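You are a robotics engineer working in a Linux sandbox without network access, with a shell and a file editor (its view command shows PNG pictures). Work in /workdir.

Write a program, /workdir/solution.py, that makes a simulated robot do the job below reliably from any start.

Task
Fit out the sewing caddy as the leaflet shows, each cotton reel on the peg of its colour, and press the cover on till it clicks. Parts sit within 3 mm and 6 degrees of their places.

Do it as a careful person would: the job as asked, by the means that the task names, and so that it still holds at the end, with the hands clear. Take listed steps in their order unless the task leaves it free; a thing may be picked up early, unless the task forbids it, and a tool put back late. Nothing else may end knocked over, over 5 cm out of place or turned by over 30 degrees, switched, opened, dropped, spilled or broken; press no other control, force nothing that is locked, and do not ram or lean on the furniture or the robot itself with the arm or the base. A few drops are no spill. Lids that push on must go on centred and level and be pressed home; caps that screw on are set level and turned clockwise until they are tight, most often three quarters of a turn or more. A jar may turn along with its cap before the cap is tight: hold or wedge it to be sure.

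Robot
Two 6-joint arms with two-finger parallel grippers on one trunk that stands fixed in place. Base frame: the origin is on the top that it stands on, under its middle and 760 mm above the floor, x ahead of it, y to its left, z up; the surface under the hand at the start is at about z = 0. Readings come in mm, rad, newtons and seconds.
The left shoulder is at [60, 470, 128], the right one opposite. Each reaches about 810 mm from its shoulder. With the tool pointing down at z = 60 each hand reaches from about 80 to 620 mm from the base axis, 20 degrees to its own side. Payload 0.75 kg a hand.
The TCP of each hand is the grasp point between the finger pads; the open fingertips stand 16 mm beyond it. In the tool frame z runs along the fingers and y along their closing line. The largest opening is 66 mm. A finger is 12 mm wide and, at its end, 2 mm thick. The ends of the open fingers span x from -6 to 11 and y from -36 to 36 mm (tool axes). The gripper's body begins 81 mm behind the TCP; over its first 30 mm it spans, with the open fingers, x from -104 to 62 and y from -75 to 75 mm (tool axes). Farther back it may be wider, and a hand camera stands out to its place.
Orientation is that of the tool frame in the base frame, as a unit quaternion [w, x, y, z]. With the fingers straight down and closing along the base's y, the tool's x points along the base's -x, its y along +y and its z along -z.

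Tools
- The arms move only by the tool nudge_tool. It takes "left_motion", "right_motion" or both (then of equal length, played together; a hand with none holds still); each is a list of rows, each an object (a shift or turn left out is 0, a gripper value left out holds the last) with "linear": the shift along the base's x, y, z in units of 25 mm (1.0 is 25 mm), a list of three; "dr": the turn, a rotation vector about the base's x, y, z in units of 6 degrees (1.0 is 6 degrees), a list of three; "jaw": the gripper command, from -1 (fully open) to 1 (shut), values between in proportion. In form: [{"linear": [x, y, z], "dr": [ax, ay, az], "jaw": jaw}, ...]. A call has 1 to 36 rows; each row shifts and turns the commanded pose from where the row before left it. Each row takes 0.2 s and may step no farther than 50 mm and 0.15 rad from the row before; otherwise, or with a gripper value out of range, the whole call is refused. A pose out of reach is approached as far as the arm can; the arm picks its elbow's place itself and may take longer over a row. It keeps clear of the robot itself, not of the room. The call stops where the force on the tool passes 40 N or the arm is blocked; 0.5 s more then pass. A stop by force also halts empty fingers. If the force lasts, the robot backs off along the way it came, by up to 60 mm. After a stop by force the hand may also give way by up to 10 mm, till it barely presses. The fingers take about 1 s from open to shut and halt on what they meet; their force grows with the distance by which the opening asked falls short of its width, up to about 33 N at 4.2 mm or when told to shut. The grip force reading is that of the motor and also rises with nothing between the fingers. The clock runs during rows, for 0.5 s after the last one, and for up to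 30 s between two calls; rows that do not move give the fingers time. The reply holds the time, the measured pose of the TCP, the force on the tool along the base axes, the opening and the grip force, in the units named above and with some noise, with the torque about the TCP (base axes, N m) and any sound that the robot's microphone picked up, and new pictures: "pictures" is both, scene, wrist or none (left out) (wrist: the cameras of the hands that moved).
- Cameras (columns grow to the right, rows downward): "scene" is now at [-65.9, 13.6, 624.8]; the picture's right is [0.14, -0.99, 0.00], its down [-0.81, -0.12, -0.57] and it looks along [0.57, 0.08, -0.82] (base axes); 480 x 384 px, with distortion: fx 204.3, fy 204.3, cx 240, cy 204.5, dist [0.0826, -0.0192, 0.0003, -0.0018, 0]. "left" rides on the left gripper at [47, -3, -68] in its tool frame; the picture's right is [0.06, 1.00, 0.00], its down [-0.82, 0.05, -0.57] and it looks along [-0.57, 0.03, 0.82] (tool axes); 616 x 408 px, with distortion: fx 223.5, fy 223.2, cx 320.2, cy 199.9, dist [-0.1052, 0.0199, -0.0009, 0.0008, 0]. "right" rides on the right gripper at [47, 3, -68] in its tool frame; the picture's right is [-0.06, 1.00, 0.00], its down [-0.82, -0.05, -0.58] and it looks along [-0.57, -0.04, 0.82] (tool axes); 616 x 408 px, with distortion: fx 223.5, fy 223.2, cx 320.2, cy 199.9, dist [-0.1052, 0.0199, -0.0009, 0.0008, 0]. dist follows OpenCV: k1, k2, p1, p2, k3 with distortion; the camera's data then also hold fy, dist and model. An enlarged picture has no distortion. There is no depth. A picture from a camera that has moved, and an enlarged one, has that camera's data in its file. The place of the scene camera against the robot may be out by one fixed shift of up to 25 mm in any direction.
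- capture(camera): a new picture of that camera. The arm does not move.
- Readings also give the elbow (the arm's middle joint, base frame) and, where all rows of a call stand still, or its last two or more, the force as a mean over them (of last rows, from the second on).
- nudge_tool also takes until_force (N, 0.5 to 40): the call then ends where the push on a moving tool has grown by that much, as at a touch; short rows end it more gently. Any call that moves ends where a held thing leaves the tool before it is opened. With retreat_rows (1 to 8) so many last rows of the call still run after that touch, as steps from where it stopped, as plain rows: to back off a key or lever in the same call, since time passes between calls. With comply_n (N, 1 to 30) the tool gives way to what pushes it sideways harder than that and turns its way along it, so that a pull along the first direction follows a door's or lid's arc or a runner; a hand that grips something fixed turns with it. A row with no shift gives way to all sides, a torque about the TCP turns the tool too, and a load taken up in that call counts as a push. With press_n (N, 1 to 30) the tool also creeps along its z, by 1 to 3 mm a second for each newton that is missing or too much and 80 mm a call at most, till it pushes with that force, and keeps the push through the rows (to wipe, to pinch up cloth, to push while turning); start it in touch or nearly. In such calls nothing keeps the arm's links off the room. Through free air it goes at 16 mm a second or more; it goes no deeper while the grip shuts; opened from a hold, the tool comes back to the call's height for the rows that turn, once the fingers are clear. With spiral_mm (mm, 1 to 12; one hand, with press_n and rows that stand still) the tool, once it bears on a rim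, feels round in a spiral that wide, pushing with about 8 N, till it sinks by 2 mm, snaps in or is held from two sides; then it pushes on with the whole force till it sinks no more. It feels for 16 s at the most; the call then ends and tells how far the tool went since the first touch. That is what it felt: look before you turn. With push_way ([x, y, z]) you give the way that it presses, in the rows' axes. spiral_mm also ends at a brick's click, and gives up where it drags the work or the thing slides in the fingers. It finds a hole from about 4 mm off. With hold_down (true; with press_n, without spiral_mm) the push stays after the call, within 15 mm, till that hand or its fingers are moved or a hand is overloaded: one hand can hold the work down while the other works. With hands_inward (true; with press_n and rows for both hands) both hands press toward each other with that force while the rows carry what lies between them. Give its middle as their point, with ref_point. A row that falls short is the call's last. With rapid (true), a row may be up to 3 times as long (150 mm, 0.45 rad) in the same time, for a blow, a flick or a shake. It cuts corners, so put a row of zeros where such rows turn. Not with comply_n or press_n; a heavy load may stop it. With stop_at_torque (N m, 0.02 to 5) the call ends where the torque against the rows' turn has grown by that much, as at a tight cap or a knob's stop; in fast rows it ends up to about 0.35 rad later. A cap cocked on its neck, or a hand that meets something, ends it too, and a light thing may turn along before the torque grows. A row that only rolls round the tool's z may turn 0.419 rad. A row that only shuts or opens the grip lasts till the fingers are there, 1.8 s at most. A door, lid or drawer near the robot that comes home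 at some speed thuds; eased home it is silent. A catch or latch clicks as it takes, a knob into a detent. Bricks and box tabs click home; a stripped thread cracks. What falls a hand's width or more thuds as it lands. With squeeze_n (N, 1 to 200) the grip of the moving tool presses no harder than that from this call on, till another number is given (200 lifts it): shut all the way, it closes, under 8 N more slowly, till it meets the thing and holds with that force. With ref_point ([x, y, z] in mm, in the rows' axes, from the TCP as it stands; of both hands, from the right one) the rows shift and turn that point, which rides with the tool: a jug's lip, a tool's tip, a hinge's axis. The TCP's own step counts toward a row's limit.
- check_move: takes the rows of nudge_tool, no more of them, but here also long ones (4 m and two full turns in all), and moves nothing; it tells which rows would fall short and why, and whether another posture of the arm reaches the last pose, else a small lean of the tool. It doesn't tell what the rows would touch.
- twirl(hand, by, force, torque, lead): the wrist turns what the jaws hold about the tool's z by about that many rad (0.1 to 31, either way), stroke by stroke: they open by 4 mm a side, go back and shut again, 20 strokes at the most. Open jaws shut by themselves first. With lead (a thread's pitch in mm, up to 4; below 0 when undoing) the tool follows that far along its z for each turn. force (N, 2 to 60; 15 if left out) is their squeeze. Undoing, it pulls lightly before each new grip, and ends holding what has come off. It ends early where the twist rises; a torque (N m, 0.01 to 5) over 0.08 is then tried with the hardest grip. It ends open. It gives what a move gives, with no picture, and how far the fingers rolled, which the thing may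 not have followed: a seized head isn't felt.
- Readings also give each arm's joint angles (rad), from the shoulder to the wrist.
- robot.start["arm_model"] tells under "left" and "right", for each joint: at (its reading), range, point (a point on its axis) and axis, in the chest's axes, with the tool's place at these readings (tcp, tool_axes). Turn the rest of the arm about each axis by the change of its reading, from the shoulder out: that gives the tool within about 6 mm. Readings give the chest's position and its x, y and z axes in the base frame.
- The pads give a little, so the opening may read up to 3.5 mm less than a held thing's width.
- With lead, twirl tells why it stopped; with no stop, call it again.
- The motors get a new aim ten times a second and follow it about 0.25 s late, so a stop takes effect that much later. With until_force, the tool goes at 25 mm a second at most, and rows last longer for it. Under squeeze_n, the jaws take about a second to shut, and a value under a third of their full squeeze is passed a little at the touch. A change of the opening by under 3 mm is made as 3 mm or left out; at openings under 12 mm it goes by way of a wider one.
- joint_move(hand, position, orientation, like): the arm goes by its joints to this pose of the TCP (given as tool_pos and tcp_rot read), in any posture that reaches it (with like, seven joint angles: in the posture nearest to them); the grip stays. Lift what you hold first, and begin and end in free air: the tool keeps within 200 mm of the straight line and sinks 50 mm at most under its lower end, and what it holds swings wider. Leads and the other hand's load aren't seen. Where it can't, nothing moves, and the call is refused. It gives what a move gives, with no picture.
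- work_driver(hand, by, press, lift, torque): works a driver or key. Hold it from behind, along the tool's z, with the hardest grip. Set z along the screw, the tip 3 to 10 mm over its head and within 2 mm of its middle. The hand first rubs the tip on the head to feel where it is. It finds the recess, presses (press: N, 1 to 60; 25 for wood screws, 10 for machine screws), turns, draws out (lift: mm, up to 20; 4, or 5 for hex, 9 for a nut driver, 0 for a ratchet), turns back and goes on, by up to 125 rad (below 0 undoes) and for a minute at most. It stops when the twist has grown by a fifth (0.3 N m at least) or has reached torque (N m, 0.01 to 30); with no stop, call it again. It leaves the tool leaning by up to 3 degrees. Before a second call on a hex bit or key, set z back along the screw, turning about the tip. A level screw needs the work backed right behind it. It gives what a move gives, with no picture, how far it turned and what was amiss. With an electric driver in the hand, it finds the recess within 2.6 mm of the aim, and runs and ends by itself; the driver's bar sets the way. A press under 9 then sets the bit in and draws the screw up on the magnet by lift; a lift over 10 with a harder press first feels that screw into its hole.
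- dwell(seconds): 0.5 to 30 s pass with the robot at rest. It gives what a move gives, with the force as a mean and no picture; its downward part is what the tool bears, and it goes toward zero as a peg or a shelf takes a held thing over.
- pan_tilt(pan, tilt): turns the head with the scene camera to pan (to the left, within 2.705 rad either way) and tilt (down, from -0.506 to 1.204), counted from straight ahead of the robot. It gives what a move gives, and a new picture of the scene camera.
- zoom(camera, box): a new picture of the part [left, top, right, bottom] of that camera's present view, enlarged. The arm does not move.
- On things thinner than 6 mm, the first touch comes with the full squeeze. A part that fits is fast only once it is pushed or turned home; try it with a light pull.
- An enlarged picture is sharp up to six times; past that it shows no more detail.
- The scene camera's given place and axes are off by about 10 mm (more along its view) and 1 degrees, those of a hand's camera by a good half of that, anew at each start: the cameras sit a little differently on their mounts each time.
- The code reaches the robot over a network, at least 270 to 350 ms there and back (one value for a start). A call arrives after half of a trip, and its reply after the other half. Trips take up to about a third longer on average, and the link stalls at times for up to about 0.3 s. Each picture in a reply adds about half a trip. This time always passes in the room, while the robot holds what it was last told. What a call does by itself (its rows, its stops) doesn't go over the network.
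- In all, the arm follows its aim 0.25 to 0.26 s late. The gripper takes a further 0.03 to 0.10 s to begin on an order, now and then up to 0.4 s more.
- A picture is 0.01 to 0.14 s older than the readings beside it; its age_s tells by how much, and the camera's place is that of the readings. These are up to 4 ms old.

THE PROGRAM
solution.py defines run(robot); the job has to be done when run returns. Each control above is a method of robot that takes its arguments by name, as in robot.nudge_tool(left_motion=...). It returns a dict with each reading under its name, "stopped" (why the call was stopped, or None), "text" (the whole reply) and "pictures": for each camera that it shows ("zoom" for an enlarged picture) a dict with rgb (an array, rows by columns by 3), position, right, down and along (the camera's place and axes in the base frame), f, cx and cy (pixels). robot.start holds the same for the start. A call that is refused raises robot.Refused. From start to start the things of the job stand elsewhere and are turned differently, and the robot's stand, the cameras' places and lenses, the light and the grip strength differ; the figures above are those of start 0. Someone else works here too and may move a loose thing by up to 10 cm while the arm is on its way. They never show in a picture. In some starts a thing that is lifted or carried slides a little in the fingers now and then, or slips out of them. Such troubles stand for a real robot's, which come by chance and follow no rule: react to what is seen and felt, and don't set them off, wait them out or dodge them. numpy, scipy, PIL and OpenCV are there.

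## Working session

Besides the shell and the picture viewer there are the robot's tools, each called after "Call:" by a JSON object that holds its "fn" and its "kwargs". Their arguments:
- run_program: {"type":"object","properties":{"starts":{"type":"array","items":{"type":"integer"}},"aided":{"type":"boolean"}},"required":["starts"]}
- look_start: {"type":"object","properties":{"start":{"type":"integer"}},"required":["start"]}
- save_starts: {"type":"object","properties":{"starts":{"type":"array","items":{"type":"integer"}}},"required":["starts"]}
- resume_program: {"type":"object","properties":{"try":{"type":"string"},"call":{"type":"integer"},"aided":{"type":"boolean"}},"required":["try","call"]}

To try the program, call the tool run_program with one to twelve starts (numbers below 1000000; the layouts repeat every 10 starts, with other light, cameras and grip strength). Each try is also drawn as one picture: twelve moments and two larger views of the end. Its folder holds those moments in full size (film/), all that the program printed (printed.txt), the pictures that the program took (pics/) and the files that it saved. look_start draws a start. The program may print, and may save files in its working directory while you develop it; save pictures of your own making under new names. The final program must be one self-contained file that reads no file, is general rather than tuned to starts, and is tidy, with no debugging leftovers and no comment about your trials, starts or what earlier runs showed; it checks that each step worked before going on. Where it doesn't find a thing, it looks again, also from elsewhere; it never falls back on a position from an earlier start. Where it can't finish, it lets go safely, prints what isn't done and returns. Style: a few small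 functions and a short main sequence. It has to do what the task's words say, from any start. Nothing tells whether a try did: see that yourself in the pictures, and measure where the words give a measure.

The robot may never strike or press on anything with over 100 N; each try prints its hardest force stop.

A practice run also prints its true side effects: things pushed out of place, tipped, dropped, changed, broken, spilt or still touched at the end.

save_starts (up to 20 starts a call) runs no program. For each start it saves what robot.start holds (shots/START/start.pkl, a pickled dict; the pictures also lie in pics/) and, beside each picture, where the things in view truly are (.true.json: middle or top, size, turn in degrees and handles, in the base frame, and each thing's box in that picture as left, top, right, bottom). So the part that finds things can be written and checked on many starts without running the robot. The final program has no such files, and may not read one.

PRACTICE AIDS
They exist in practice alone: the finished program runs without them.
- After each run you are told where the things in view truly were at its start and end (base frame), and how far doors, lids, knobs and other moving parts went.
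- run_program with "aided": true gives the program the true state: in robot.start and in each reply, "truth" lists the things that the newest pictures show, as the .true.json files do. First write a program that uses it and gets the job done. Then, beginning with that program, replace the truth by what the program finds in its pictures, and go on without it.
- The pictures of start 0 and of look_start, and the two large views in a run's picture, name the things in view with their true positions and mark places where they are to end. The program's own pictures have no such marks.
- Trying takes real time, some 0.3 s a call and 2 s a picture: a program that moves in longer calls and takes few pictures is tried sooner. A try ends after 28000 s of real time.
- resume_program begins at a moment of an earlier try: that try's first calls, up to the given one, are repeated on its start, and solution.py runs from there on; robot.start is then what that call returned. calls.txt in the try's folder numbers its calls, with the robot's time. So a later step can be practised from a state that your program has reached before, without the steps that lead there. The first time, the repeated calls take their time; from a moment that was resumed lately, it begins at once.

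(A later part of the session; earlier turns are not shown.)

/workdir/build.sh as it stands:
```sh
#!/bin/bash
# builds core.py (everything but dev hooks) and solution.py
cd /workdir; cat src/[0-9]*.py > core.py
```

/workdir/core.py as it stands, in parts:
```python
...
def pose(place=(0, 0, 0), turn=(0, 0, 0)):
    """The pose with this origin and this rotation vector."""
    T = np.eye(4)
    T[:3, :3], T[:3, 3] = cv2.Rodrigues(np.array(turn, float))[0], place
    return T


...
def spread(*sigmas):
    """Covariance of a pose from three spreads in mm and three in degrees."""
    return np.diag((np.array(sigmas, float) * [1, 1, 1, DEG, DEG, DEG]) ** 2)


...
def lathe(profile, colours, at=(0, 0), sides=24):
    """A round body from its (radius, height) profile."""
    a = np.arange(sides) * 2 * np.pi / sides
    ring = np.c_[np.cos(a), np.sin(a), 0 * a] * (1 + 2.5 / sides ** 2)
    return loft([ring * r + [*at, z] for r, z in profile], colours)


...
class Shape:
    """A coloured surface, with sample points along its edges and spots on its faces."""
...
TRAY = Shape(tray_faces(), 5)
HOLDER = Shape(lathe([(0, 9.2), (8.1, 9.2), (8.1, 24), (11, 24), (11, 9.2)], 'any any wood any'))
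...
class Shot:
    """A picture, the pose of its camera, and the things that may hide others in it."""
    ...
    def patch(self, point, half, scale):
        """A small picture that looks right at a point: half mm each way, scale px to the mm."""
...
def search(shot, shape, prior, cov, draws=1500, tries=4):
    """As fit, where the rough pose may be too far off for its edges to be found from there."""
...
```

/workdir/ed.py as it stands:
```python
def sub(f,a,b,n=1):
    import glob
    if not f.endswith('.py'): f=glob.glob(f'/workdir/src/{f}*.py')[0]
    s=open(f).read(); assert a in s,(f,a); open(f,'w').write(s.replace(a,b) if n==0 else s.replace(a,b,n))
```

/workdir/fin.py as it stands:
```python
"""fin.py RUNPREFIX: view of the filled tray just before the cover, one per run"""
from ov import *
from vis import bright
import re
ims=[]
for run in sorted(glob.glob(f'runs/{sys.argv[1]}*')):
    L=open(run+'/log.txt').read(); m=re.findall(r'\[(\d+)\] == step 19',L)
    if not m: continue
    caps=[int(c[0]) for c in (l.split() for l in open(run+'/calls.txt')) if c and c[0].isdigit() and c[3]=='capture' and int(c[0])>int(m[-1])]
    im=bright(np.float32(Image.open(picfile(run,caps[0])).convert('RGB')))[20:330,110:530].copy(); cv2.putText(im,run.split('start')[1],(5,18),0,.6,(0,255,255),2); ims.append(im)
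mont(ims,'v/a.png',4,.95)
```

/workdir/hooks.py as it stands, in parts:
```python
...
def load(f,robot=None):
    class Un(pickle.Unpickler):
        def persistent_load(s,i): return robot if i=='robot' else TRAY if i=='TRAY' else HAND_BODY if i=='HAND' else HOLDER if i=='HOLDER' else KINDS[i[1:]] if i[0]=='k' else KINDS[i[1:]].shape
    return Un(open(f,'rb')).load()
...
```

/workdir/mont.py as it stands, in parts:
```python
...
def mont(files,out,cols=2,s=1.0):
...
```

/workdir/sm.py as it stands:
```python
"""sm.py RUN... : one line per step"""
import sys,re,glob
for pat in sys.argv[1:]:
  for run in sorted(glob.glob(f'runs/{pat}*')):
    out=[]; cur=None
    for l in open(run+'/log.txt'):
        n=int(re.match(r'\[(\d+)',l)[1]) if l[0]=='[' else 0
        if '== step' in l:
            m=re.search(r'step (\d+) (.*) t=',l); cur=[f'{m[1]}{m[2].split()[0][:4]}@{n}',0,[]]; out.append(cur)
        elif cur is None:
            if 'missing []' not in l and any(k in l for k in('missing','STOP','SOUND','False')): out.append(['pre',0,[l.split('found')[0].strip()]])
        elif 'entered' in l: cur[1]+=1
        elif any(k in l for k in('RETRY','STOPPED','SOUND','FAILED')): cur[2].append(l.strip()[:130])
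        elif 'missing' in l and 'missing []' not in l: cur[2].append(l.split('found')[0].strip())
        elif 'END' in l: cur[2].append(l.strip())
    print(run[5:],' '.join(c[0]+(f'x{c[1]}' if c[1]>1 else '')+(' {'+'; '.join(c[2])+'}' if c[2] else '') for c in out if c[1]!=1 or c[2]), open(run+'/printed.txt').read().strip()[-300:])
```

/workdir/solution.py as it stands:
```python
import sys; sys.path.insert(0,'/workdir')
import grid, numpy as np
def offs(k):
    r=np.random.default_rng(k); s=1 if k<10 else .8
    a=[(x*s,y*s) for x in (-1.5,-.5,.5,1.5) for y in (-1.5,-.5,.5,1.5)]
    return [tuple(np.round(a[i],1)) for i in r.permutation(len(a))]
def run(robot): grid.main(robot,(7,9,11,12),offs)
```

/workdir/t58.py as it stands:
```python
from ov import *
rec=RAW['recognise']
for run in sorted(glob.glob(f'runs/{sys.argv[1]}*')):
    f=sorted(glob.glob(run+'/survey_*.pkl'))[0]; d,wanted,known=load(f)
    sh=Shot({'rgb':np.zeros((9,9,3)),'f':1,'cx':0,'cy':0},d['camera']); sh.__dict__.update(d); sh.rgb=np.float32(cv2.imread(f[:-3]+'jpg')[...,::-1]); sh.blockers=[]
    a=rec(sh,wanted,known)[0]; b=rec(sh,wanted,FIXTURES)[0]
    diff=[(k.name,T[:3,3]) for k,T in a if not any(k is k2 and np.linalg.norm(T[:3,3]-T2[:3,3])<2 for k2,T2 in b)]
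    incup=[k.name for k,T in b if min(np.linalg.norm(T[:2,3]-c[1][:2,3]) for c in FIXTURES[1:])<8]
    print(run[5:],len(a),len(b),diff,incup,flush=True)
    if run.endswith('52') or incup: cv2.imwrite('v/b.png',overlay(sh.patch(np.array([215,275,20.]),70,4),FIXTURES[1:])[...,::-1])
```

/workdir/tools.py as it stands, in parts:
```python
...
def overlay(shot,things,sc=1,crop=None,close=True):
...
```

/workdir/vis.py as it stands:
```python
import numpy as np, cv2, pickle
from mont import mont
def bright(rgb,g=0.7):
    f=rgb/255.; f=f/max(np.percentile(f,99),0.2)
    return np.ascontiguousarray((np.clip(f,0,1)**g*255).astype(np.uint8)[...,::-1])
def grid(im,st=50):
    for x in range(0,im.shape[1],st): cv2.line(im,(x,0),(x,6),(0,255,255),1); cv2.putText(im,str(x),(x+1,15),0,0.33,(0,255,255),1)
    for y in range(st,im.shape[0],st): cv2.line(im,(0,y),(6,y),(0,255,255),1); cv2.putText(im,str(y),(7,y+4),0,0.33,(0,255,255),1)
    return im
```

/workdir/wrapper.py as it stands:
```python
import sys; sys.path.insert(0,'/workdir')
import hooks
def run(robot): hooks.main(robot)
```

View /workdir/v/b.png

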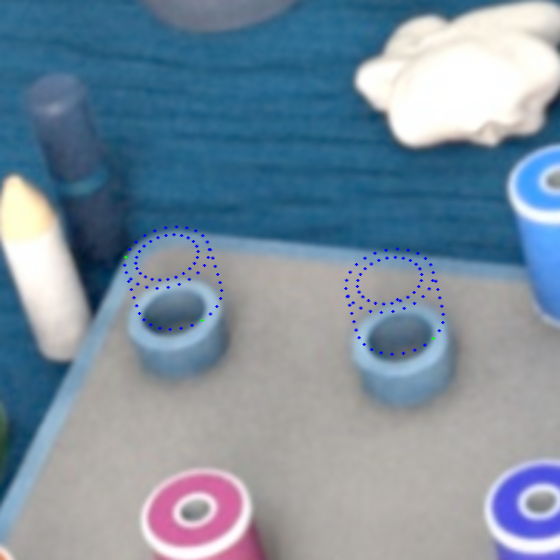

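```bash
cd /workdir; export OMP_NUM_THREADS=1 OPENBLAS_NUM_THREADS=1; cat > t59.py <<'E'
from ov import *
ims=[]
H=Shape(lathe([(0, 9.2), (8.1, 9.2), (8.1, 23), (11, 23), (11, 9.2)], 'any any wood wood'),2)
for run in sorted(glob.glob(f'runs/{sys.argv[1]}*'))[:10]:
    f=sorted(glob.glob(run+'/survey_*.pkl'))[0]; d,wanted,known=load(f)
    sh=Shot({'rgb':np.zeros((9,9,3)),'f':1,'cx':0,'cy':0},d['camera']); sh.__dict__.update(d); sh.rgb=np.float32(cv2.imread(f[:-3]+'jpg')[...,::-1]); sh.blockers=[]
    out=[]
    for y in (237,297):
        r=search(sh,H,pose((195,y,0)),spread(5,5,.1,.01,.01,.01)); out.append(r)
    print(run[5:],[(r.pose[:3,3],round(r.share,2)) for r in out])
    ims.append(overlay(sh.patch(np.array([198,268,20.]),55,2.6),[(H,r.pose) for r in out]))
mont(ims,'v/a.png',5,1)
E
python t59.py 034
```

```text
034_start52 [(array([197.7, 236.9,   0. ]), 0.61), (array([197.9, 296.8,   0. ]), 0.65)]
034_start53 [(array([198.1, 237.6,   0. ]), 0.6), (array([198.5, 297.7,   0. ]), 0.62)]
034_start54 [(array([197.1, 236.3,   0. ]), 0.24), (array([197. , 296.8,   0. ]), 0.66)]
034_start55 [(array([197.7, 237.2,   0. ]), 0.61), (array([198. , 297.2,   0. ]), 0.57)]
034_start56 [(array([198.1, 237. ,   0. ]), 0.58), (array([198.1, 297.1,   0. ]), 0.6)]
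034_start57 [(array([197.2, 236.9,   0. ]), 0.68), (array([197. , 296.8,   0. ]), 0.66)]
034_start58 [(array([198.1, 236.1,   0. ]), 0.27), (array([197.5, 296.8,   0. ]), 0.61)]
034_start59 [(array([197.5, 236.9,   0. ]), 0.7), (array([197.5, 296.6,   0. ]), 0.58)]
034_start60 [(array([197.3, 236.9,   0. ]), 0.76), (array([197.7, 297. ,   0. ]), 0.63)]
034_start61 [(array([199. , 238.7,   0. ]), 0.42), (array([198.1, 297.3,   0. ]), 0.62)]
```

View /workdir/v/a.png

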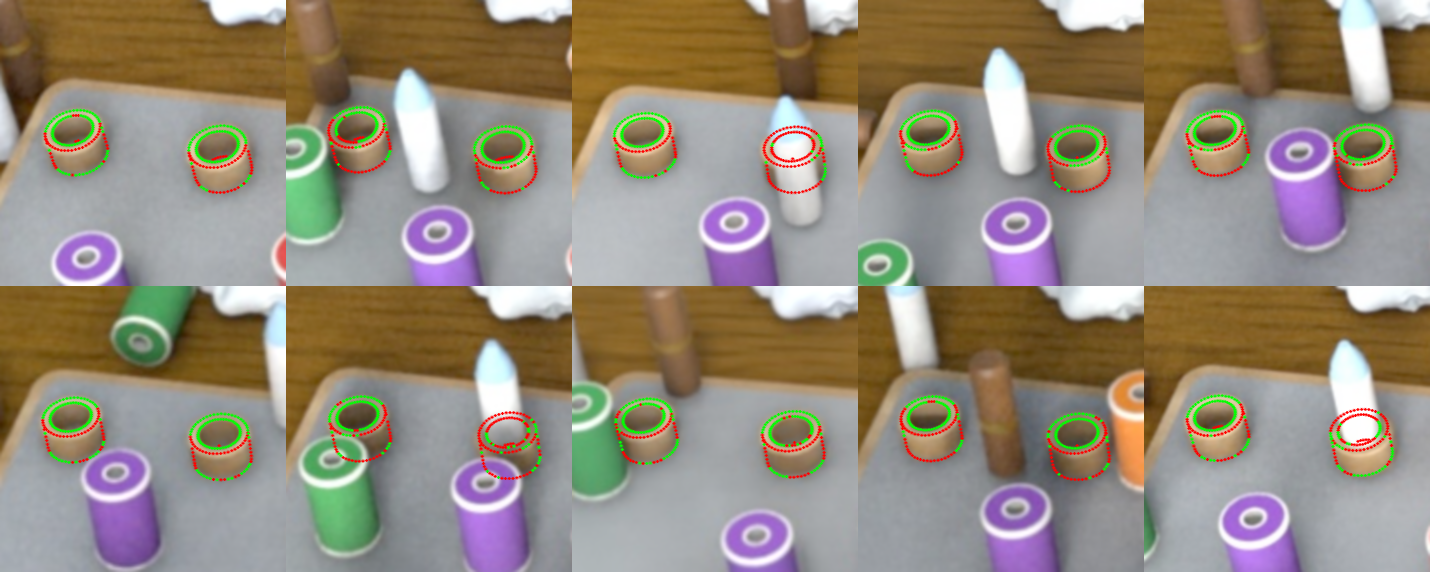

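```bash
cd /workdir; export OMP_NUM_THREADS=1 OPENBLAS_NUM_THREADS=1; python - <<'E'
from ed import sub
sub('20',"HOLDER = Shape(lathe([(0, 9.2), (8.1, 9.2), (8.1, 24), (11, 24), (11, 9.2)], 'any any wood any'))","HOLDER = Shape(lathe([(8.1, 9.2), (8.1, 23), (11, 23), (11, 9.2)], 'wood ' * 3))")
sub('20',"FIXTURES = [(TRAY, pose()), (HOLDER, pose((215, 245, 0))), (HOLDER, pose((215, 305, 0)))]","FIXTURES = [(TRAY, pose()), *((HOLDER, pose((197.7, y, 0))) for y in (237, 297))]")
E
./build.sh; awk 'length>100' core.py; python t58.py 034; grep -n "chalk" runs/034_start58/log.txt | cut -c1-220 | tail -12; grep -n "chalk" runs/034_start61/log.txt | cut -c1-220 | tail -12
```

```text
034_start52 20 20 [] []
034_start53 20 20 [] []
034_start54 20 20 [] []
034_start55 20 20 [] []
034_start56 20 20 [] []
034_start57 20 20 [] []
034_start58 20 20 [] []
034_start59 20 20 [] []
034_start60 20 20 [] []
034_start61 18 18 [] []
034_start62 20 20 [] []
034_start63 18 18 [] []
1:[58]   survey missing [] found [('reel rack', 146, 0, 35, 0), ('cover', 69, -257, 50, 0), ('long divider', 199, 0, 27, 0), ('short divider', 229, 75, 27, 0), ('short divider', 229, -75, 27, 0), ('tape measure', -66, 17
247:[547] == step 13 chalk pencil t=860
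249:[549]   refine chalk pencil [-0.2  0.1  0.2  0.  -0.   0. ] share 0.76 n 74 at [196.8 238.8  37. ] axis [-0. -0.] agree 0.88 sight<approach
251:[552]   refine chalk pencil [-0.1 -0.  -0.  -0.1  0.1  0. ] share 0.77 n 75 at [196.8 238.8  36.9] axis [0. 0.] agree 0.89 confirm<pick
254:[561]   refine chalk pencil [-0.2 -0.1 -2.5  0.1  0.1  0.1] share 0.76 n 143 at [ -0.5 -19.  111.5] axis [ 0.  -0.1] agree 0.87 in_hand<look_at_seat
255:[564]   refine chalk pencil [-0.  -0.   0.  -0.1 -0.1 -0.1] share 0.78 n 147 at [ -0.3 -18.6  64.6] axis [-0.4  0.6] agree 0.88 in_hand<look_at_seat
259:[576]   refine chalk pencil [-0.1  0.2  0.2 -0.1 -0.   0. ] share 0.78 n 147 at [ -0.4 -17.2  61.7] axis [0.1 0.1] agree 0.85 in_hand<look_at_seat
263:[581]   refine chalk pencil [ 0.1 -0.2 -0.3  0.2  0.1 -0.1] share 0.77 n 145 at [ -0.6 -17.   63.4] axis [0.3 0. ] agree 0.84 in_hand<look_at_seat
267:[591]   refine chalk pencil [-0.1  0.2  0.1  0.9  0.6 -0. ] share 0.75 n 113 at [  0.6 -17.5  42. ] axis [ 0.  -0.4] agree 0.85 in_hand<look_at_seat
269:[594]   refine chalk pencil [ 1.  -0.2  0.7 -0.5 -0.2 -0. ] share 0.76 n 61 at [  1.  -17.2  42.7] axis [-0.2  0.5] agree 0.99 confirm<fit_part
1:[63]   survey missing [] found [('reel rack', 146, 0, 36, 0), ('cover', 68, -257, 51, 0), ('long divider', 199, 0, 27, 0), ('short divider', 230, -75, 27, 0), ('short divider', 230, 75, 27, 0), ('tape measure', -66, 17
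104:[289]   survey missing [] found [('cover', 68, -257, 51, 0), ('long divider', 199, 0, 27, 0), ('short divider', 229, -75, 27, 0), ('short divider', 229, 75, 27, 0), ('tape measure', -66, 178, 16, 0), ('needle wheel',
214:[492] == step 13 chalk pencil t=737
216:[494]   refine chalk pencil [-0.6  0.4  0.9  0.   0.   0. ] share 0.77 n 75 at [197.8 237.5  38. ] axis [ 0. -0.] agree 0.90 sight<approach
218:[497]   refine chalk pencil [ 0.1  0.1 -0.3  0.1  0.3  0. ] share 0.78 n 76 at [197.8 237.6  37.7] axis [ 0.3 -0.1] agree 0.89 confirm<pick
221:[503]   refine chalk pencil [ 0.1 -0.3 -1.2  0.4  0.2 -0. ] share 0.76 n 143 at [ -3.4 -19.  115.4] axis [ 0.  -0.2] agree 0.93 in_hand<look_at_seat
222:[506]   refine chalk pencil [ 0.  -0.1 -0.1  0.1  0.   0. ] share 0.74 n 139 at [  0.7 -17.4  62.8] axis [ 0.1 -0.1] agree 0.91 in_hand<look_at_seat
226:[517]   refine chalk pencil [-0.1  0.2  0.1  1.   0.4 -0. ] share 0.72 n 108 at [  0.5 -18.   42.1] axis [ 0.3 -0.8] agree 0.90 in_hand<look_at_seat
228:[520]   refine chalk pencil [ 0.  -0.4  1.2 -0.4 -0.4 -0. ] share 0.78 n 64 at [  0.  -17.4  43.2] axis [-0.4  0.4] agree 0.99 confirm<fit_part
```

```bash
cd /workdir; export OMP_NUM_THREADS=1 OPENBLAS_NUM_THREADS=1; cat > t60.py <<'E'
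from ov import *
rec=RAW['recognise']
for run in sys.argv[1:]:
    run='runs/'+run
    f=sorted(glob.glob(run+'/survey_*.pkl'))[0]; d,wanted,known=load(f)
    sh=Shot({'rgb':np.zeros((9,9,3)),'f':1,'cx':0,'cy':0},d['camera']); sh.__dict__.update(d); sh.rgb=np.float32(cv2.imread(f[:-3]+'jpg')[...,::-1]); sh.blockers=[]
    b=rec(sh,wanted,FIXTURES)[0]; left=list(wanted)
    for k,T in b: left.remove(k)
    print(f,len(wanted),[k.name for k in left],sh.gains,(sh.rgb>=254).mean())
E
python t60.py 034_start61 034_start63
```

```text
runs/034_start61/survey_0063.pkl 20 ['chalk pencil', 'cover'] [2.  2.1 2.1] 0.07078914591297338
runs/034_start63/survey_0063.pkl 20 ['chalk pencil', 'cover'] [2.2 2.3 2.4] 0.08868980178243958
```

```bash
cd /workdir; ./build.sh; cp wrapper.py solution.py; rm -rf src_037; cp -r src src_037
```

```text
(no output)
```

Call:
{"fn": "run_program", "kwargs": {"starts": [64,65,66,67,68,69,70,71,72,73,74,75]}}

```text
start 64: the program ran to its end; ended at 1116 s after 691 calls; force stops 0; side effects: none; picture: runs/037_start64/film.png
truly, at the start (base frame, mm): reel rack middle [458.0, 15.0, 35.0], turned -90.0 degrees; red cotton reel middle [442.0, 192.0, 29.0], turned -90.0 degrees; orange cotton reel middle [540.0, 187.0, 29.0], turned 139.0 degrees; yellow cotton reel middle [375.0, 192.0, 29.0], turned -90.0 degrees; green cotton reel middle [482.0, 369.0, 12.0], turned 4.0 degrees; blue cotton reel middle [119.0, 167.0, 20.0], turned -22.0 degrees; purple cotton reel middle [442.0, 252.0, 29.0], turned -90.0 degrees; long divider middle [510.0, 15.0, 27.0], turned -90.0 degrees; short divider middle [540.0, 90.0, 27.0], turned -90.0 degrees; short divider middle [540.0, -60.0, 27.0], turned -90.0 degrees; needle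 wheel middle [219.0, 442.0, 9.0], turned -12.0 degrees; tape measure middle [217.0, 201.0, 18.0], turned -175.0 degrees; pin cushion middle [375.0, 252.0, 25.0], turned -90.0 degrees; brass thimble middle [310.0, 229.0, 20.0], turned 70.0 degrees; white bobbin middle [245.0, 356.0, 6.0], turned 141.0 degrees; white bobbin middle [304.0, 263.0, 15.0], turned 1.0 degrees
truly, at the end (base frame, mm): reel rack middle [372.0, 15.0, 31.0], turned -90.0 degrees; red cotton reel middle [376.0, 115.0, 41.0], turned -135.0 degrees; orange cotton reel middle [376.0, 75.0, 41.0], turned 110.0 degrees; yellow cotton reel middle [376.0, 35.0, 41.0], turned -74.0 degrees; green cotton reel middle [375.0, -5.0, 41.0], turned -111.0 degrees; blue cotton reel middle [376.0, -45.0, 41.0], turned -22.0 degrees; purple cotton reel middle [376.0, -85.0, 41.0], turned -90.0 degrees; long divider middle [341.0, 16.0, 31.0], turned -90.0 degrees; short divider middle [281.0, -27.0, 31.0], turned 0.0 degrees; short divider middle [281.0, 59.0, 31.0], turned -180.0 degrees; needle wheel middle [262.0, 100.0, 28.0], turned -10.0 degrees; tape measure middle [262.0, -70.0, 28.0], turned 170.0 degrees; pin cushion middle [262.0, 14.0, 35.0], turned -91.0 degrees; brass thimble middle [314.0, 100.0, 30.0], turned -1.0 degrees; white bobbin middle [314.0, -69.0, 25.0], turned 156.0 degrees; white bobbin middle [313.0, -70.0, 48.0], turned -120.0 degrees

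start 65: the program ran to its end; ended at 1161 s after 748 calls; force stops 0; side effects: none; picture: runs/037_start65/film.png
truly, at the start (base frame, mm): reel rack middle [458.0, 15.0, 35.0], turned -90.0 degrees; red cotton reel middle [442.0, 192.0, 29.0], turned -90.0 degrees; orange cotton reel middle [529.0, 211.0, 29.0], turned 4.0 degrees; yellow cotton reel middle [576.0, 211.0, 20.0], turned 91.0 degrees; green cotton reel middle [415.0, 295.0, 29.0], turned -76.0 degrees; blue cotton reel middle [286.0, 390.0, 20.0], turned -55.0 degrees; purple cotton reel middle [442.0, 252.0, 29.0], turned -90.0 degrees; long divider middle [510.0, 15.0, 27.0], turned -90.0 degrees; short divider middle [540.0, 90.0, 27.0], turned -90.0 degrees; short divider middle [540.0, -60.0, 27.0], turned -90.0 degrees; needle wheel middle [386.0, 396.0, 9.0], turned -160.0 degrees; tape measure middle [245.0, 192.0, 18.0], turned -90.0 degrees; pin cushion middle [332.0, 250.0, 25.0], turned -126.0 degrees; brass thimble middle [226.0, 268.0, 20.0], turned -90.0 degrees; white bobbin middle [211.0, 423.0, 6.0], turned -105.0 degrees; white bobbin middle [196.0, 199.0, 6.0], turned 124.0 degrees
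truly, at the end (base frame, mm): reel rack middle [372.0, 15.0, 31.0], turned -90.0 degrees; red cotton reel middle [376.0, 115.0, 41.0], turned -134.0 degrees; orange cotton reel middle [375.0, 75.0, 41.0], turned -72.0 degrees; yellow cotton reel middle [376.0, 35.0, 41.0], turned 33.0 degrees; green cotton reel middle [376.0, -5.0, 41.0], turned -75.0 degrees; blue cotton reel middle [376.0, -46.0, 41.0], turned -55.0 degrees; purple cotton reel middle [376.0, -85.0, 41.0], turned -92.0 degrees; long divider middle [343.0, 14.0, 31.0], turned -90.0 degrees; short divider middle [283.0, 57.0, 31.0], turned 0.0 degrees; short divider middle [282.0, -27.0, 31.0], turned -180.0 degrees; needle wheel middle [263.0, 99.0, 28.0], turned 170.0 degrees; tape measure middle [263.0, -71.0, 28.0], turned -15.0 degrees; pin cushion middle [263.0, 14.0, 35.0], turned 144.0 degrees; brass thimble middle [314.0, 101.0, 30.0], turned -104.0 degrees; white bobbin middle [315.0, -70.0, 37.0], turned 89.0 degrees; white bobbin middle [314.0, -71.0, 25.0], turned 109.0 degrees

start 66: the program ran to its end; ended at 1173 s after 719 calls; force stops 0; side effects: none; picture: runs/037_start66/film.png
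truly, at the start (base frame, mm): reel rack middle [458.0, 15.0, 35.0], turned -90.0 degrees; red cotton reel middle [442.0, 192.0, 29.0], turned -90.0 degrees; orange cotton reel middle [510.0, 192.0, 29.0], turned -90.0 degrees; yellow cotton reel middle [375.0, 192.0, 29.0], turned -90.0 degrees; green cotton reel middle [473.0, 361.0, 12.0], turned 0.0 degrees; blue cotton reel middle [237.0, 426.0, 20.0], turned 80.0 degrees; purple cotton reel middle [476.0, 263.0, 29.0], turned 82.0 degrees; long divider middle [510.0, 15.0, 27.0], turned -90.0 degrees; short divider middle [540.0, 90.0, 27.0], turned -90.0 degrees; short divider middle [540.0, -60.0, 27.0], turned -90.0 degrees; needle wheel middle [400.0, 420.0, 9.0], turned -55.0 degrees; tape measure middle [245.0, 192.0, 18.0], turned -90.0 degrees; pin cushion middle [375.0, 252.0, 25.0], turned -90.0 degrees; brass thimble middle [245.0, 252.0, 20.0], turned -90.0 degrees; white bobbin middle [81.0, 207.0, 6.0], turned 64.0 degrees; white bobbin middle [304.0, 239.0, 15.0], turned 119.0 degrees
truly, at the end (base frame, mm): reel rack middle [371.0, 16.0, 31.0], turned -90.0 degrees; red cotton reel middle [377.0, 116.0, 41.0], turned -136.0 degrees; orange cotton reel middle [375.0, 77.0, 41.0], turned -104.0 degrees; yellow cotton reel middle [375.0, 37.0, 41.0], turned -94.0 degrees; green cotton reel middle [376.0, -3.0, 41.0], turned -146.0 degrees; blue cotton reel middle [375.0, -44.0, 41.0], turned 124.0 degrees; purple cotton reel middle [375.0, -84.0, 41.0], turned 81.0 degrees; long divider middle [342.0, 17.0, 31.0], turned -90.0 degrees; short divider middle [282.0, 58.0, 31.0], turned 0.0 degrees; short divider middle [281.0, -27.0, 31.0], turned -180.0 degrees; needle wheel middle [262.0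, 100.0, 28.0], turned -115.0 degrees; tape measure middle [262.0, -70.0, 28.0], turned -16.0 degrees; pin cushion middle [261.0, 14.0, 35.0], turned 180.0 degrees; brass thimble middle [315.0, 100.0, 30.0], turned -104.0 degrees; white bobbin middle [314.0, -70.0, 37.0], turned 95.0 degrees; white bobbin middle [313.0, -69.0, 48.0], turned 119.0 degrees

start 67: the program ran to its end; ended at 1069 s after 653 calls; force stops 0; side effects: none; picture: runs/037_start67/film.png
truly, at the start (base frame, mm): reel rack middle [458.0, 15.0, 35.0], turned -90.0 degrees; red cotton reel middle [442.0, 192.0, 29.0], turned -90.0 degrees; orange cotton reel middle [508.0, 174.0, 29.0], turned -41.0 degrees; yellow cotton reel middle [375.0, 192.0, 29.0], turned -90.0 degrees; green cotton reel middle [586.0, 302.0, 12.0], turned -90.0 degrees; blue cotton reel middle [406.0, 388.0, 20.0], turned 49.0 degrees; purple cotton reel middle [457.0, 273.0, 29.0], turned 123.0 degrees; long divider middle [510.0, 15.0, 27.0], turned -90.0 degrees; short divider middle [540.0, 90.0, 27.0], turned -90.0 degrees; short divider middle [540.0, -60.0, 27.0], turned -90.0 degrees; needle wheel middle [158.0, 182.0, 9.0], turned 3.0 degrees; tape measure middle [245.0, 192.0, 18.0], turned -90.0 degrees; pin cushion middle [375.0, 252.0, 25.0], turned -90.0 degrees; brass thimble middle [245.0, 252.0, 20.0], turned -90.0 degrees; white bobbin middle [231.0, 347.0, 11.0], turned 51.0 degrees; white bobbin middle [310.0, 252.0, 15.0], turned -90.0 degrees
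truly, at the end (base frame, mm): reel rack middle [372.0, 14.0, 31.0], turned -90.0 degrees; red cotton reel middle [375.0, 113.0, 41.0], turned -135.0 degrees; orange cotton reel middle [376.0, 73.0, 41.0], turned -71.0 degrees; yellow cotton reel middle [376.0, 34.0, 41.0], turned -74.0 degrees; green cotton reel middle [376.0, -7.0, 41.0], turned 34.0 degrees; blue cotton reel middle [377.0, -46.0, 41.0], turned -10.0 degrees; purple cotton reel middle [376.0, -86.0, 41.0], turned 108.0 degrees; long divider middle [345.0, 13.0, 31.0], turned -89.0 degrees; short divider middle [284.0, 57.0, 31.0], turned 0.0 degrees; short divider middle [281.0, -28.0, 31.0], turned 179.0 degrees; needle wheel middle [262.0, 99.0, 28.0], turned 33.0 degrees; tape measure middle [262.0, -71.0, 28.0], turned -14.0 degrees; pin cushion middle [262.0, 13.0, 35.0], turned -180.0 degrees; brass thimble middle [314.0, 98.0, 30.0], turned -100.0 degrees; white bobbin middle [313.0, -70.0, 48.0], turned -121.0 degrees; white bobbin middle [314.0, -71.0, 37.0], turned -120.0 degrees

start 68: the program ran to its end; ended at 1058 s after 672 calls; force stops 0; side effects: none; picture: runs/037_start68/film.png
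truly, at the start (base frame, mm): reel rack middle [458.0, 15.0, 35.0], turned -90.0 degrees; red cotton reel middle [442.0, 192.0, 29.0], turned -90.0 degrees; orange cotton reel middle [574.0, 199.0, 20.0], turned 134.0 degrees; yellow cotton reel middle [375.0, 192.0, 29.0], turned -90.0 degrees; green cotton reel middle [460.0, 300.0, 29.0], turned -17.0 degrees; blue cotton reel middle [69.0, 219.0, 20.0], turned 10.0 degrees; purple cotton reel middle [458.0, 241.0, 29.0], turned -38.0 degrees; long divider middle [510.0, 15.0, 27.0], turned -90.0 degrees; short divider middle [540.0, 90.0, 27.0], turned -90.0 degrees; short divider middle [540.0, -60.0, 27.0], turned -90.0 degrees; needle wheel middle [265.0, 328.0, 18.0], turned 3.0 degrees; tape measure middle [245.0, 192.0, 18.0], turned -90.0 degrees; pin cushion middle [380.0, 268.0, 25.0], turned -58.0 degrees; brass thimble middle [195.0, 186.0, 11.0], turned 154.0 degrees; white bobbin middle [408.0, 386.0, 6.0], turned -168.0 degrees; white bobbin middle [260.0, 240.0, 15.0], turned -79.0 degrees
truly, at the end (base frame, mm): reel rack middle [372.0, 16.0, 31.0], turned -89.0 degrees; red cotton reel middle [376.0, 115.0, 41.0], turned -134.0 degrees; orange cotton reel middle [376.0, 75.0, 41.0], turned 90.0 degrees; yellow cotton reel middle [377.0, 36.0, 41.0], turned -75.0 degrees; green cotton reel middle [377.0, -4.0, 41.0], turned 0.0 degrees; blue cotton reel middle [377.0, -44.0, 41.0], turned 10.0 degrees; purple cotton reel middle [378.0, -84.0, 41.0], turned -54.0 degrees; long divider middle [342.0, 16.0, 31.0], turned -90.0 degrees; short divider middle [283.0, 51.0, 31.0], turned 8.0 degrees; short divider middle [282.0, -27.0, 31.0], turned -180.0 degrees; needle wheel middle [263.0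, 100.0, 28.0], turned -13.0 degrees; tape measure middle [262.0, -71.0, 28.0], turned -22.0 degrees; pin cushion middle [263.0, 15.0, 35.0], turned -147.0 degrees; brass thimble middle [315.0, 100.0, 30.0], turned 88.0 degrees; white bobbin middle [314.0, -69.0, 25.0], turned -173.0 degrees; white bobbin middle [315.0, -70.0, 48.0], turned -79.0 degrees

start 69: the program ran to its end; ended at 989 s after 618 calls; force stops 0; side effects: none; picture: runs/037_start69/film.png
truly, at the start (base frame, mm): reel rack middle [458.0, 15.0, 35.0], turned -90.0 degrees; red cotton reel middle [442.0, 192.0, 29.0], turned -90.0 degrees; orange cotton reel middle [510.0, 192.0, 29.0], turned -90.0 degrees; yellow cotton reel middle [375.0, 192.0, 29.0], turned -90.0 degrees; green cotton reel middle [487.0, 325.0, 29.0], turned 169.0 degrees; blue cotton reel middle [347.0, 413.0, 20.0], turned -15.0 degrees; purple cotton reel middle [430.0, 239.0, 29.0], turned -174.0 degrees; long divider middle [510.0, 15.0, 27.0], turned -90.0 degrees; short divider middle [540.0, 90.0, 27.0], turned -90.0 degrees; short divider middle [540.0, -60.0, 27.0], turned -90.0 degrees; needle wheel middle [244.0, 345.0, 16.0], turned 32.0 degrees; tape measure middle [194.0, 196.0, 14.0], turned -170.0 degrees; pin cushion middle [375.0, 252.0, 25.0], turned -90.0 degrees; brass thimble middle [245.0, 252.0, 20.0], turned -90.0 degrees; white bobbin middle [311.0, 349.0, 10.0], turned 84.0 degrees; white bobbin middle [296.0, 227.0, 15.0], turned -168.0 degrees
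truly, at the end (base frame, mm): reel rack middle [371.0, 16.0, 31.0], turned -90.0 degrees; red cotton reel middle [376.0, 115.0, 41.0], turned -105.0 degrees; orange cotton reel middle [376.0, 75.0, 41.0], turned -107.0 degrees; yellow cotton reel middle [376.0, 35.0, 41.0], turned -91.0 degrees; green cotton reel middle [376.0, -5.0, 41.0], turned 169.0 degrees; blue cotton reel middle [375.0, -45.0, 41.0], turned -13.0 degrees; purple cotton reel middle [375.0, -85.0, 41.0], turned -177.0 degrees; long divider middle [342.0, 15.0, 31.0], turned -90.0 degrees; short divider middle [282.0, 57.0, 31.0], turned 0.0 degrees; short divider middle [281.0, -28.0, 31.0], turned -180.0 degrees; needle wheel middle [262.0, 99.0, 28.0], turned 79.0 degrees; tape measure middle [262.0, -71.0, 28.0], turned -66.0 degrees; pin cushion middle [262.0, 14.0, 35.0], turned 177.0 degrees; brass thimble middle [313.0, 100.0, 30.0], turned -93.0 degrees; white bobbin middle [314.0, -70.0, 48.0], turned -31.0 degrees; white bobbin middle [314.0, -70.0, 37.0], turned 159.0 degrees

start 70: the program ran to its end; ended at 1004 s after 625 calls; force stops 0; side effects: none; picture: runs/037_start70/film.png
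truly, at the start (base frame, mm): reel rack middle [458.0, 15.0, 35.0], turned -90.0 degrees; red cotton reel middle [442.0, 192.0, 29.0], turned -90.0 degrees; orange cotton reel middle [507.0, 223.0, 29.0], turned 43.0 degrees; yellow cotton reel middle [375.0, 192.0, 29.0], turned -90.0 degrees; green cotton reel middle [481.0, 375.0, 12.0], turned -177.0 degrees; blue cotton reel middle [103.0, 253.0, 20.0], turned 7.0 degrees; purple cotton reel middle [442.0, 252.0, 29.0], turned -90.0 degrees; long divider middle [510.0, 15.0, 27.0], turned -90.0 degrees; short divider middle [540.0, 90.0, 27.0], turned -90.0 degrees; short divider middle [540.0, -60.0, 27.0], turned -90.0 degrees; needle wheel middle [391.0, 382.0, 9.0], turned -170.0 degrees; tape measure middle [245.0, 192.0, 18.0], turned -90.0 degrees; pin cushion middle [366.0, 247.0, 25.0], turned 162.0 degrees; brass thimble middle [245.0, 252.0, 20.0], turned -90.0 degrees; white bobbin middle [235.0, 411.0, 6.0], turned -21.0 degrees; white bobbin middle [306.0, 228.0, 15.0], turned 15.0 degrees
truly, at the end (base frame, mm): reel rack middle [371.0, 14.0, 31.0], turned -90.0 degrees; red cotton reel middle [376.0, 114.0, 41.0], turned -135.0 degrees; orange cotton reel middle [376.0, 73.0, 41.0], turned 27.0 degrees; yellow cotton reel middle [375.0, 33.0, 41.0], turned -105.0 degrees; green cotton reel middle [375.0, -7.0, 41.0], turned 176.0 degrees; blue cotton reel middle [375.0, -47.0, 41.0], turned 6.0 degrees; purple cotton reel middle [375.0, -87.0, 41.0], turned -90.0 degrees; long divider middle [342.0, 13.0, 31.0], turned -90.0 degrees; short divider middle [282.0, 56.0, 31.0], turned 0.0 degrees; short divider middle [281.0, -28.0, 31.0], turned 180.0 degrees; needle wheel middle [262.0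, 98.0, 28.0], turned 160.0 degrees; tape measure middle [262.0, -72.0, 28.0], turned -17.0 degrees; pin cushion middle [261.0, 13.0, 35.0], turned 76.0 degrees; brass thimble middle [314.0, 98.0, 30.0], turned -104.0 degrees; white bobbin middle [314.0, -71.0, 25.0], turned -136.0 degrees; white bobbin middle [313.0, -72.0, 48.0], turned 12.0 degrees

start 71: the program ran to its end; ended at 938 s after 595 calls; force stops 0; side effects: none; picture: runs/037_start71/film.png
truly, at the start (base frame, mm): reel rack middle [408.0, 15.0, 35.0], turned -90.0 degrees; red cotton reel middle [392.0, 192.0, 29.0], turned -90.0 degrees; orange cotton reel middle [482.0, 212.0, 29.0], turned 153.0 degrees; yellow cotton reel middle [325.0, 192.0, 29.0], turned -90.0 degrees; green cotton reel middle [401.0, 330.0, 29.0], turned -116.0 degrees; blue cotton reel middle [325.0, 410.0, 20.0], turned 87.0 degrees; purple cotton reel middle [388.0, 267.0, 29.0], turned 32.0 degrees; long divider middle [460.0, 15.0, 27.0], turned -90.0 degrees; short divider middle [490.0, 90.0, 27.0], turned -90.0 degrees; short divider middle [490.0, -60.0, 27.0], turned -90.0 degrees; needle wheel middle [216.0, 337.0, 18.0], turned -78.0 degrees; tape measure middle [195.0, 192.0, 18.0], turned -90.0 degrees; pin cushion middle [325.0, 252.0, 25.0], turned -90.0 degrees; brass thimble middle [197.0, 266.0, 20.0], turned 128.0 degrees; white bobbin middle [110.0, 221.0, 6.0], turned -19.0 degrees; white bobbin middle [238.0, 242.0, 15.0], turned 40.0 degrees
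truly, at the end (base frame, mm): reel rack middle [321.0, 17.0, 31.0], turned -90.0 degrees; red cotton reel middle [325.0, 116.0, 41.0], turned -136.0 degrees; orange cotton reel middle [325.0, 76.0, 41.0], turned 125.0 degrees; yellow cotton reel middle [325.0, 36.0, 41.0], turned -75.0 degrees; green cotton reel middle [325.0, -4.0, 41.0], turned -131.0 degrees; blue cotton reel middle [325.0, -44.0, 41.0], turned 87.0 degrees; purple cotton reel middle [325.0, -83.0, 41.0], turned 17.0 degrees; long divider middle [292.0, 15.0, 31.0], turned -90.0 degrees; short divider middle [231.0, -27.0, 31.0], turned 0.0 degrees; short divider middle [231.0, 59.0, 31.0], turned 180.0 degrees; needle wheel middle [212.0, 100.0, 28.0], turned -34.0 degrees; tape measure middle [211.0, -69.0, 28.0], turned -91.0 degrees; pin cushion middle [211.0, 16.0, 35.0], turned 180.0 degrees; brass thimble middle [264.0, 100.0, 30.0], turned 123.0 degrees; white bobbin middle [263.0, -69.0, 25.0], turned 27.0 degrees; white bobbin middle [263.0, -69.0, 48.0], turned 37.0 degrees

start 72: the program ran to its end; ended at 1060 s after 684 calls; force stops 0; side effects: none; picture: runs/037_start72/film.png
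truly, at the start (base frame, mm): reel rack middle [408.0, 65.0, 35.0], turned -90.0 degrees; red cotton reel middle [392.0, 242.0, 29.0], turned -90.0 degrees; orange cotton reel middle [491.0, 266.0, 29.0], turned 14.0 degrees; yellow cotton reel middle [325.0, 242.0, 29.0], turned -90.0 degrees; green cotton reel middle [416.0, 419.0, 12.0], turned -176.0 degrees; blue cotton reel middle [348.0, 365.0, 29.0], turned 33.0 degrees; purple cotton reel middle [377.0, 319.0, 29.0], turned 66.0 degrees; long divider middle [460.0, 65.0, 27.0], turned -90.0 degrees; short divider middle [490.0, 140.0, 27.0], turned -90.0 degrees; short divider middle [490.0, -10.0, 27.0], turned -90.0 degrees; needle wheel middle [58.0, 222.0, 9.0], turned 55.0 degrees; tape measure middle [195.0, 242.0, 18.0], turned -90.0 degrees; pin cushion middle [325.0, 302.0, 25.0], turned -90.0 degrees; brass thimble middle [195.0, 302.0, 20.0], turned -90.0 degrees; white bobbin middle [206.0, 455.0, 6.0], turned -126.0 degrees; white bobbin middle [256.0, 293.0, 15.0], turned -80.0 degrees
truly, at the end (base frame, mm): reel rack middle [322.0, 65.0, 31.0], turned -90.0 degrees; red cotton reel middle [326.0, 165.0, 41.0], turned -135.0 degrees; orange cotton reel middle [326.0, 124.0, 41.0], turned -15.0 degrees; yellow cotton reel middle [325.0, 84.0, 41.0], turned -75.0 degrees; green cotton reel middle [325.0, 44.0, 41.0], turned 46.0 degrees; blue cotton reel middle [325.0, 5.0, 41.0], turned -42.0 degrees; purple cotton reel middle [326.0, -36.0, 41.0], turned 82.0 degrees; long divider middle [293.0, 65.0, 31.0], turned 90.0 degrees; short divider middle [233.0, 22.0, 31.0], turned 0.0 degrees; short divider middle [233.0, 107.0, 31.0], turned 0.0 degrees; needle wheel middle [212.0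, 149.0, 28.0], turned 99.0 degrees; tape measure middle [212.0, -21.0, 28.0], turned -91.0 degrees; pin cushion middle [212.0, 64.0, 35.0], turned 180.0 degrees; brass thimble middle [264.0, 149.0, 30.0], turned -104.0 degrees; white bobbin middle [264.0, -21.0, 25.0], turned 63.0 degrees; white bobbin middle [264.0, -21.0, 37.0], turned -172.0 degrees

start 73: the program ran to its end; ended at 1047 s after 618 calls; force stops 0; side effects: none; picture: runs/037_start73/film.png
truly, at the start (base frame, mm): reel rack middle [408.0, 15.0, 35.0], turned -90.0 degrees; red cotton reel middle [392.0, 192.0, 29.0], turned -90.0 degrees; orange cotton reel middle [539.0, 234.0, 12.0], turned 97.0 degrees; yellow cotton reel middle [325.0, 192.0, 29.0], turned -90.0 degrees; green cotton reel middle [421.0, 318.0, 29.0], turned 86.0 degrees; blue cotton reel middle [193.0, 421.0, 20.0], turned 156.0 degrees; purple cotton reel middle [392.0, 252.0, 29.0], turned -90.0 degrees; long divider middle [460.0, 15.0, 27.0], turned -90.0 degrees; short divider middle [490.0, 90.0, 27.0], turned -90.0 degrees; short divider middle [490.0, -60.0, 27.0], turned -90.0 degrees; needle wheel middle [77.0, 181.0, 9.0], turned -176.0 degrees; tape measure middle [195.0, 192.0, 18.0], turned -90.0 degrees; pin cushion middle [325.0, 252.0, 25.0], turned -90.0 degrees; brass thimble middle [226.0, 241.0, 20.0], turned 109.0 degrees; white bobbin middle [333.0, 428.0, 6.0], turned 124.0 degrees; white bobbin middle [151.0, 249.0, 10.0], turned 84.0 degrees
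truly, at the end (base frame, mm): reel rack middle [322.0, 15.0, 31.0], turned -90.0 degrees; red cotton reel middle [325.0, 114.0, 41.0], turned -151.0 degrees; orange cotton reel middle [326.0, 75.0, 41.0], turned -7.0 degrees; yellow cotton reel middle [326.0, 35.0, 41.0], turned -104.0 degrees; green cotton reel middle [326.0, -6.0, 41.0], turned 71.0 degrees; blue cotton reel middle [326.0, -46.0, 41.0], turned -159.0 degrees; purple cotton reel middle [327.0, -85.0, 41.0], turned -135.0 degrees; long divider middle [292.0, 16.0, 31.0], turned -90.0 degrees; short divider middle [232.0, 58.0, 31.0], turned 0.0 degrees; short divider middle [232.0, -26.0, 31.0], turned 180.0 degrees; needle wheel middle [212.0, 100.0, 28.0], turned -117.0 degrees; tape measure middle [211.0, -71.0, 28.0], turned -91.0 degrees; pin cushion middle [212.0, 15.0, 35.0], turned 166.0 degrees; brass thimble middle [264.0, 99.0, 30.0], turned 109.0 degrees; white bobbin middle [264.0, -70.0, 48.0], turned 124.0 degrees; white bobbin middle [263.0, -69.0, 37.0], turned 175.0 degrees

start 74: the program ran to its end; ended at 1049 s after 666 calls; force stops 0; side effects: none; picture: runs/037_start74/film.png
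truly, at the start (base frame, mm): reel rack middle [458.0, 15.0, 35.0], turned -90.0 degrees; red cotton reel middle [442.0, 192.0, 29.0], turned -90.0 degrees; orange cotton reel middle [540.0, 187.0, 29.0], turned 139.0 degrees; yellow cotton reel middle [375.0, 192.0, 29.0], turned -90.0 degrees; green cotton reel middle [482.0, 369.0, 12.0], turned 4.0 degrees; blue cotton reel middle [119.0, 167.0, 20.0], turned -22.0 degrees; purple cotton reel middle [442.0, 252.0, 29.0], turned -90.0 degrees; long divider middle [510.0, 15.0, 27.0], turned -90.0 degrees; short divider middle [540.0, 90.0, 27.0], turned -90.0 degrees; short divider middle [540.0, -60.0, 27.0], turned -90.0 degrees; needle wheel middle [219.0, 442.0, 9.0], turned -12.0 degrees; tape measure middle [217.0, 201.0, 18.0], turned -175.0 degrees; pin cushion middle [375.0, 252.0, 25.0], turned -90.0 degrees; brass thimble middle [310.0, 229.0, 20.0], turned 70.0 degrees; white bobbin middle [245.0, 356.0, 6.0], turned 141.0 degrees; white bobbin middle [304.0, 263.0, 15.0], turned 1.0 degrees
truly, at the end (base frame, mm): reel rack middle [371.0, 17.0, 31.0], turned -90.0 degrees; red cotton reel middle [376.0, 117.0, 41.0], turned 170.0 degrees; orange cotton reel middle [376.0, 77.0, 41.0], turned 108.0 degrees; yellow cotton reel middle [376.0, 37.0, 41.0], turned -75.0 degrees; green cotton reel middle [375.0, -4.0, 41.0], turned -113.0 degrees; blue cotton reel middle [375.0, -43.0, 41.0], turned -23.0 degrees; purple cotton reel middle [374.0, -83.0, 41.0], turned -91.0 degrees; long divider middle [342.0, 17.0, 31.0], turned -90.0 degrees; short divider middle [283.0, -27.0, 31.0], turned 0.0 degrees; short divider middle [281.0, 59.0, 31.0], turned 180.0 degrees; needle wheel middle [262.0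, 100.0, 28.0], turned -87.0 degrees; tape measure middle [262.0, -70.0, 28.0], turned 169.0 degrees; pin cushion middle [262.0, 15.0, 35.0], turned -89.0 degrees; brass thimble middle [314.0, 100.0, 30.0], turned 51.0 degrees; white bobbin middle [313.0, -69.0, 25.0], turned -160.0 degrees; white bobbin middle [314.0, -69.0, 37.0], turned -25.0 degrees

start 75: the program ran to its end; ended at 981 s after 607 calls; force stops 0; side effects: none; picture: runs/037_start75/film.png
truly, at the start (base frame, mm): reel rack middle [458.0, 15.0, 35.0], turned -90.0 degrees; red cotton reel middle [442.0, 192.0, 29.0], turned -90.0 degrees; orange cotton reel middle [529.0, 211.0, 29.0], turned 4.0 degrees; yellow cotton reel middle [576.0, 211.0, 20.0], turned 91.0 degrees; green cotton reel middle [415.0, 295.0, 29.0], turned -76.0 degrees; blue cotton reel middle [286.0, 390.0, 20.0], turned -55.0 degrees; purple cotton reel middle [442.0, 252.0, 29.0], turned -90.0 degrees; long divider middle [510.0, 15.0, 27.0], turned -90.0 degrees; short divider middle [540.0, 90.0, 27.0], turned -90.0 degrees; short divider middle [540.0, -60.0, 27.0], turned -90.0 degrees; needle wheel middle [386.0, 396.0, 9.0], turned -160.0 degrees; tape measure middle [245.0, 192.0, 18.0], turned -90.0 degrees; pin cushion middle [332.0, 250.0, 25.0], turned -126.0 degrees; brass thimble middle [226.0, 268.0, 20.0], turned -90.0 degrees; white bobbin middle [211.0, 423.0, 6.0], turned -105.0 degrees; white bobbin middle [196.0, 199.0, 6.0], turned 124.0 degrees
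truly, at the end (base frame, mm): reel rack middle [372.0, 14.0, 31.0], turned -90.0 degrees; red cotton reel middle [377.0, 113.0, 41.0], turned -134.0 degrees; orange cotton reel middle [377.0, 74.0, 41.0], turned -27.0 degrees; yellow cotton reel middle [376.0, 33.0, 41.0], turned 17.0 degrees; green cotton reel middle [377.0, -6.0, 41.0], turned -75.0 degrees; blue cotton reel middle [377.0, -46.0, 41.0], turned -54.0 degrees; purple cotton reel middle [377.0, -87.0, 41.0], turned -90.0 degrees; long divider middle [342.0, 13.0, 31.0], turned -90.0 degrees; short divider middle [282.0, -28.0, 31.0], turned 0.0 degrees; short divider middle [282.0, 58.0, 31.0], turned 180.0 degrees; needle wheel middle [262.0, 99.0, 28.0], turned 169.0 degrees; tape measure middle [262.0, -71.0, 28.0], turned -7.0 degrees; pin cushion middle [262.0, 14.0, 35.0], turned 144.0 degrees; brass thimble middle [314.0, 98.0, 30.0], turned -103.0 degrees; white bobbin middle [314.0, -71.0, 37.0], turned 88.0 degrees; white bobbin middle [314.0, -71.0, 25.0], turned 71.0 degrees
```

```bash
cd /workdir; export OMP_NUM_THREADS=1 OPENBLAS_NUM_THREADS=1; python sm.py 037; python t55.py 037 | sed -n 8,16p; python fin.py 037; grep -n "== step [789]\|== step 10" runs/037_start68/log.txt runs/037_start67/log.txt
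```

```text
037_start64 15thim@490 {[495] RETRY the thimble has been moved} 19cove@648 {[684] SOUND 'snap'; [691] END t=1116} 
037_start65 2oran@127 {[133] RETRY the orange reel is not where it was} 19cove@645 {[658] STOPPED nudge_tool stopped in row 5 (right hand): the held thing left the tool; the commanded pose is now the measured one; [658] RETRY the cover is not in the fingers; [658] RETRY the cover is not in the fingers} 19cove@712 {[741] SOUND 'snap'; [748] END t=1161} 
037_start66 9long@301 {[311]   settled in 3 [-0.7  0.8 -6.5] yaw 0.2 FAILED; [311] RETRY the hand does not get round the long divider} 16bobb@542 {[555] RETRY the bobbin lies askew in the fingers} 19cove@682 {[712] SOUND 'snap'; [719] END t=1173} 
037_start67 9long@323x3 19cove@613 {[646] SOUND 'snap'; [653] END t=1069} 
037_start68 8shor@291x2 9long@334x4 19cove@635 {[665] SOUND 'snap'; [672] END t=1057} 
037_start69 19cove@583 {[611] SOUND 'snap'; [618] END t=989} 
037_start70 19cove@582 {[618] SOUND 'snap'; [625] END t=1004} 
037_start71 19cove@556 {[588] SOUND 'snap'; [595] END t=937} 
037_start72 7shor@243x2 17bobb@540 {[548] RETRY the bobbin has been moved} 19cove@647 {[677] SOUND 'snap'; [684] END t=1060} 
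037_start73 19cove@582 {[611] SOUND 'snap'; [618] END t=1047} 
037_start74 1red@89 {[95] RETRY the red reel is not where it was} 19cove@626 {[659] SOUND 'snap'; [666] END t=1049} 
037_start75 9long@304x2 19cove@572 {[600] SOUND 'snap'; [607] END t=981} 
(7, 'l') short div n 8 tries 1.12 max 2 seated [ 0.4 -0.5  0.2] +- [0.8 0.2] | entered ok [-0.8  0.8] bad [-0.4  2. ]
(7, 'r') short div n 4 tries 1.00 max 1 seated [ 0.5  0.2 -0.6] +- [0.7 0.5] | entered ok [ 0.8 -0.9] bad 
(8, 'l') short div n 5 tries 1.00 max 1 seated [ 0.2 -0.4 -0.1] +- [0.4 0.4] | entered ok [0.  0.7] bad 
(8, 'r') short div n 7 tries 1.14 max 2 seated [ 0.1  0.1 -0.3] +- [0.5 0.4] | entered ok [ 0.5 -0.8] bad [-1.  -1.3]
(9, 'l') long divi n 11 tries 1.55 max 4 seated [0.1 0.2 0.1] +- [1.  0.7] | entered ok [-1.   0.2] bad [ 0.6 -0.1]
(9, 'r') long divi n 1 tries 1.00 max 1 seated [-0.5  0.6  0.9] +- [0. 0.] | entered ok [-1.  -0.1] bad 
(10, 'l') needle wh n 12 tries 1.00 max 1 seated [ 0.5 -0.8  0.9] +- [0.4 0.1] | entered ok [-0.2  0.6] bad 
(11, 'l') pin cushi n 12 tries 1.00 max 1 seated [ 0.2 -0.4  1.4] +- [0.4 0.5] | entered ok [-0.2  0.5] bad 
(12, 'l') tape meas n 12 tries 1.00 max 1 seated [ 0.4 -1.   0.8] +- [0.4 0.2] | entered ok [-0.3  0.3] bad 
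runs/037_start68/log.txt:108:[262] == step 7 short divider t=413
runs/037_start68/log.txt:123:[291] == step 8 short divider t=456
runs/037_start68/log.txt:143:[334] == step 9 long divider t=523
runs/037_start68/log.txt:172:[400] == step 10 needle wheel t=618
runs/037_start67/log.txt:123:[267] == step 7 short divider t=446
runs/037_start67/log.txt:138:[295] == step 8 short divider t=488
runs/037_start67/log.txt:153:[323] == step 9 long divider t=537
runs/037_start67/log.txt:178:[381] == step 10 needle wheel t=622
```

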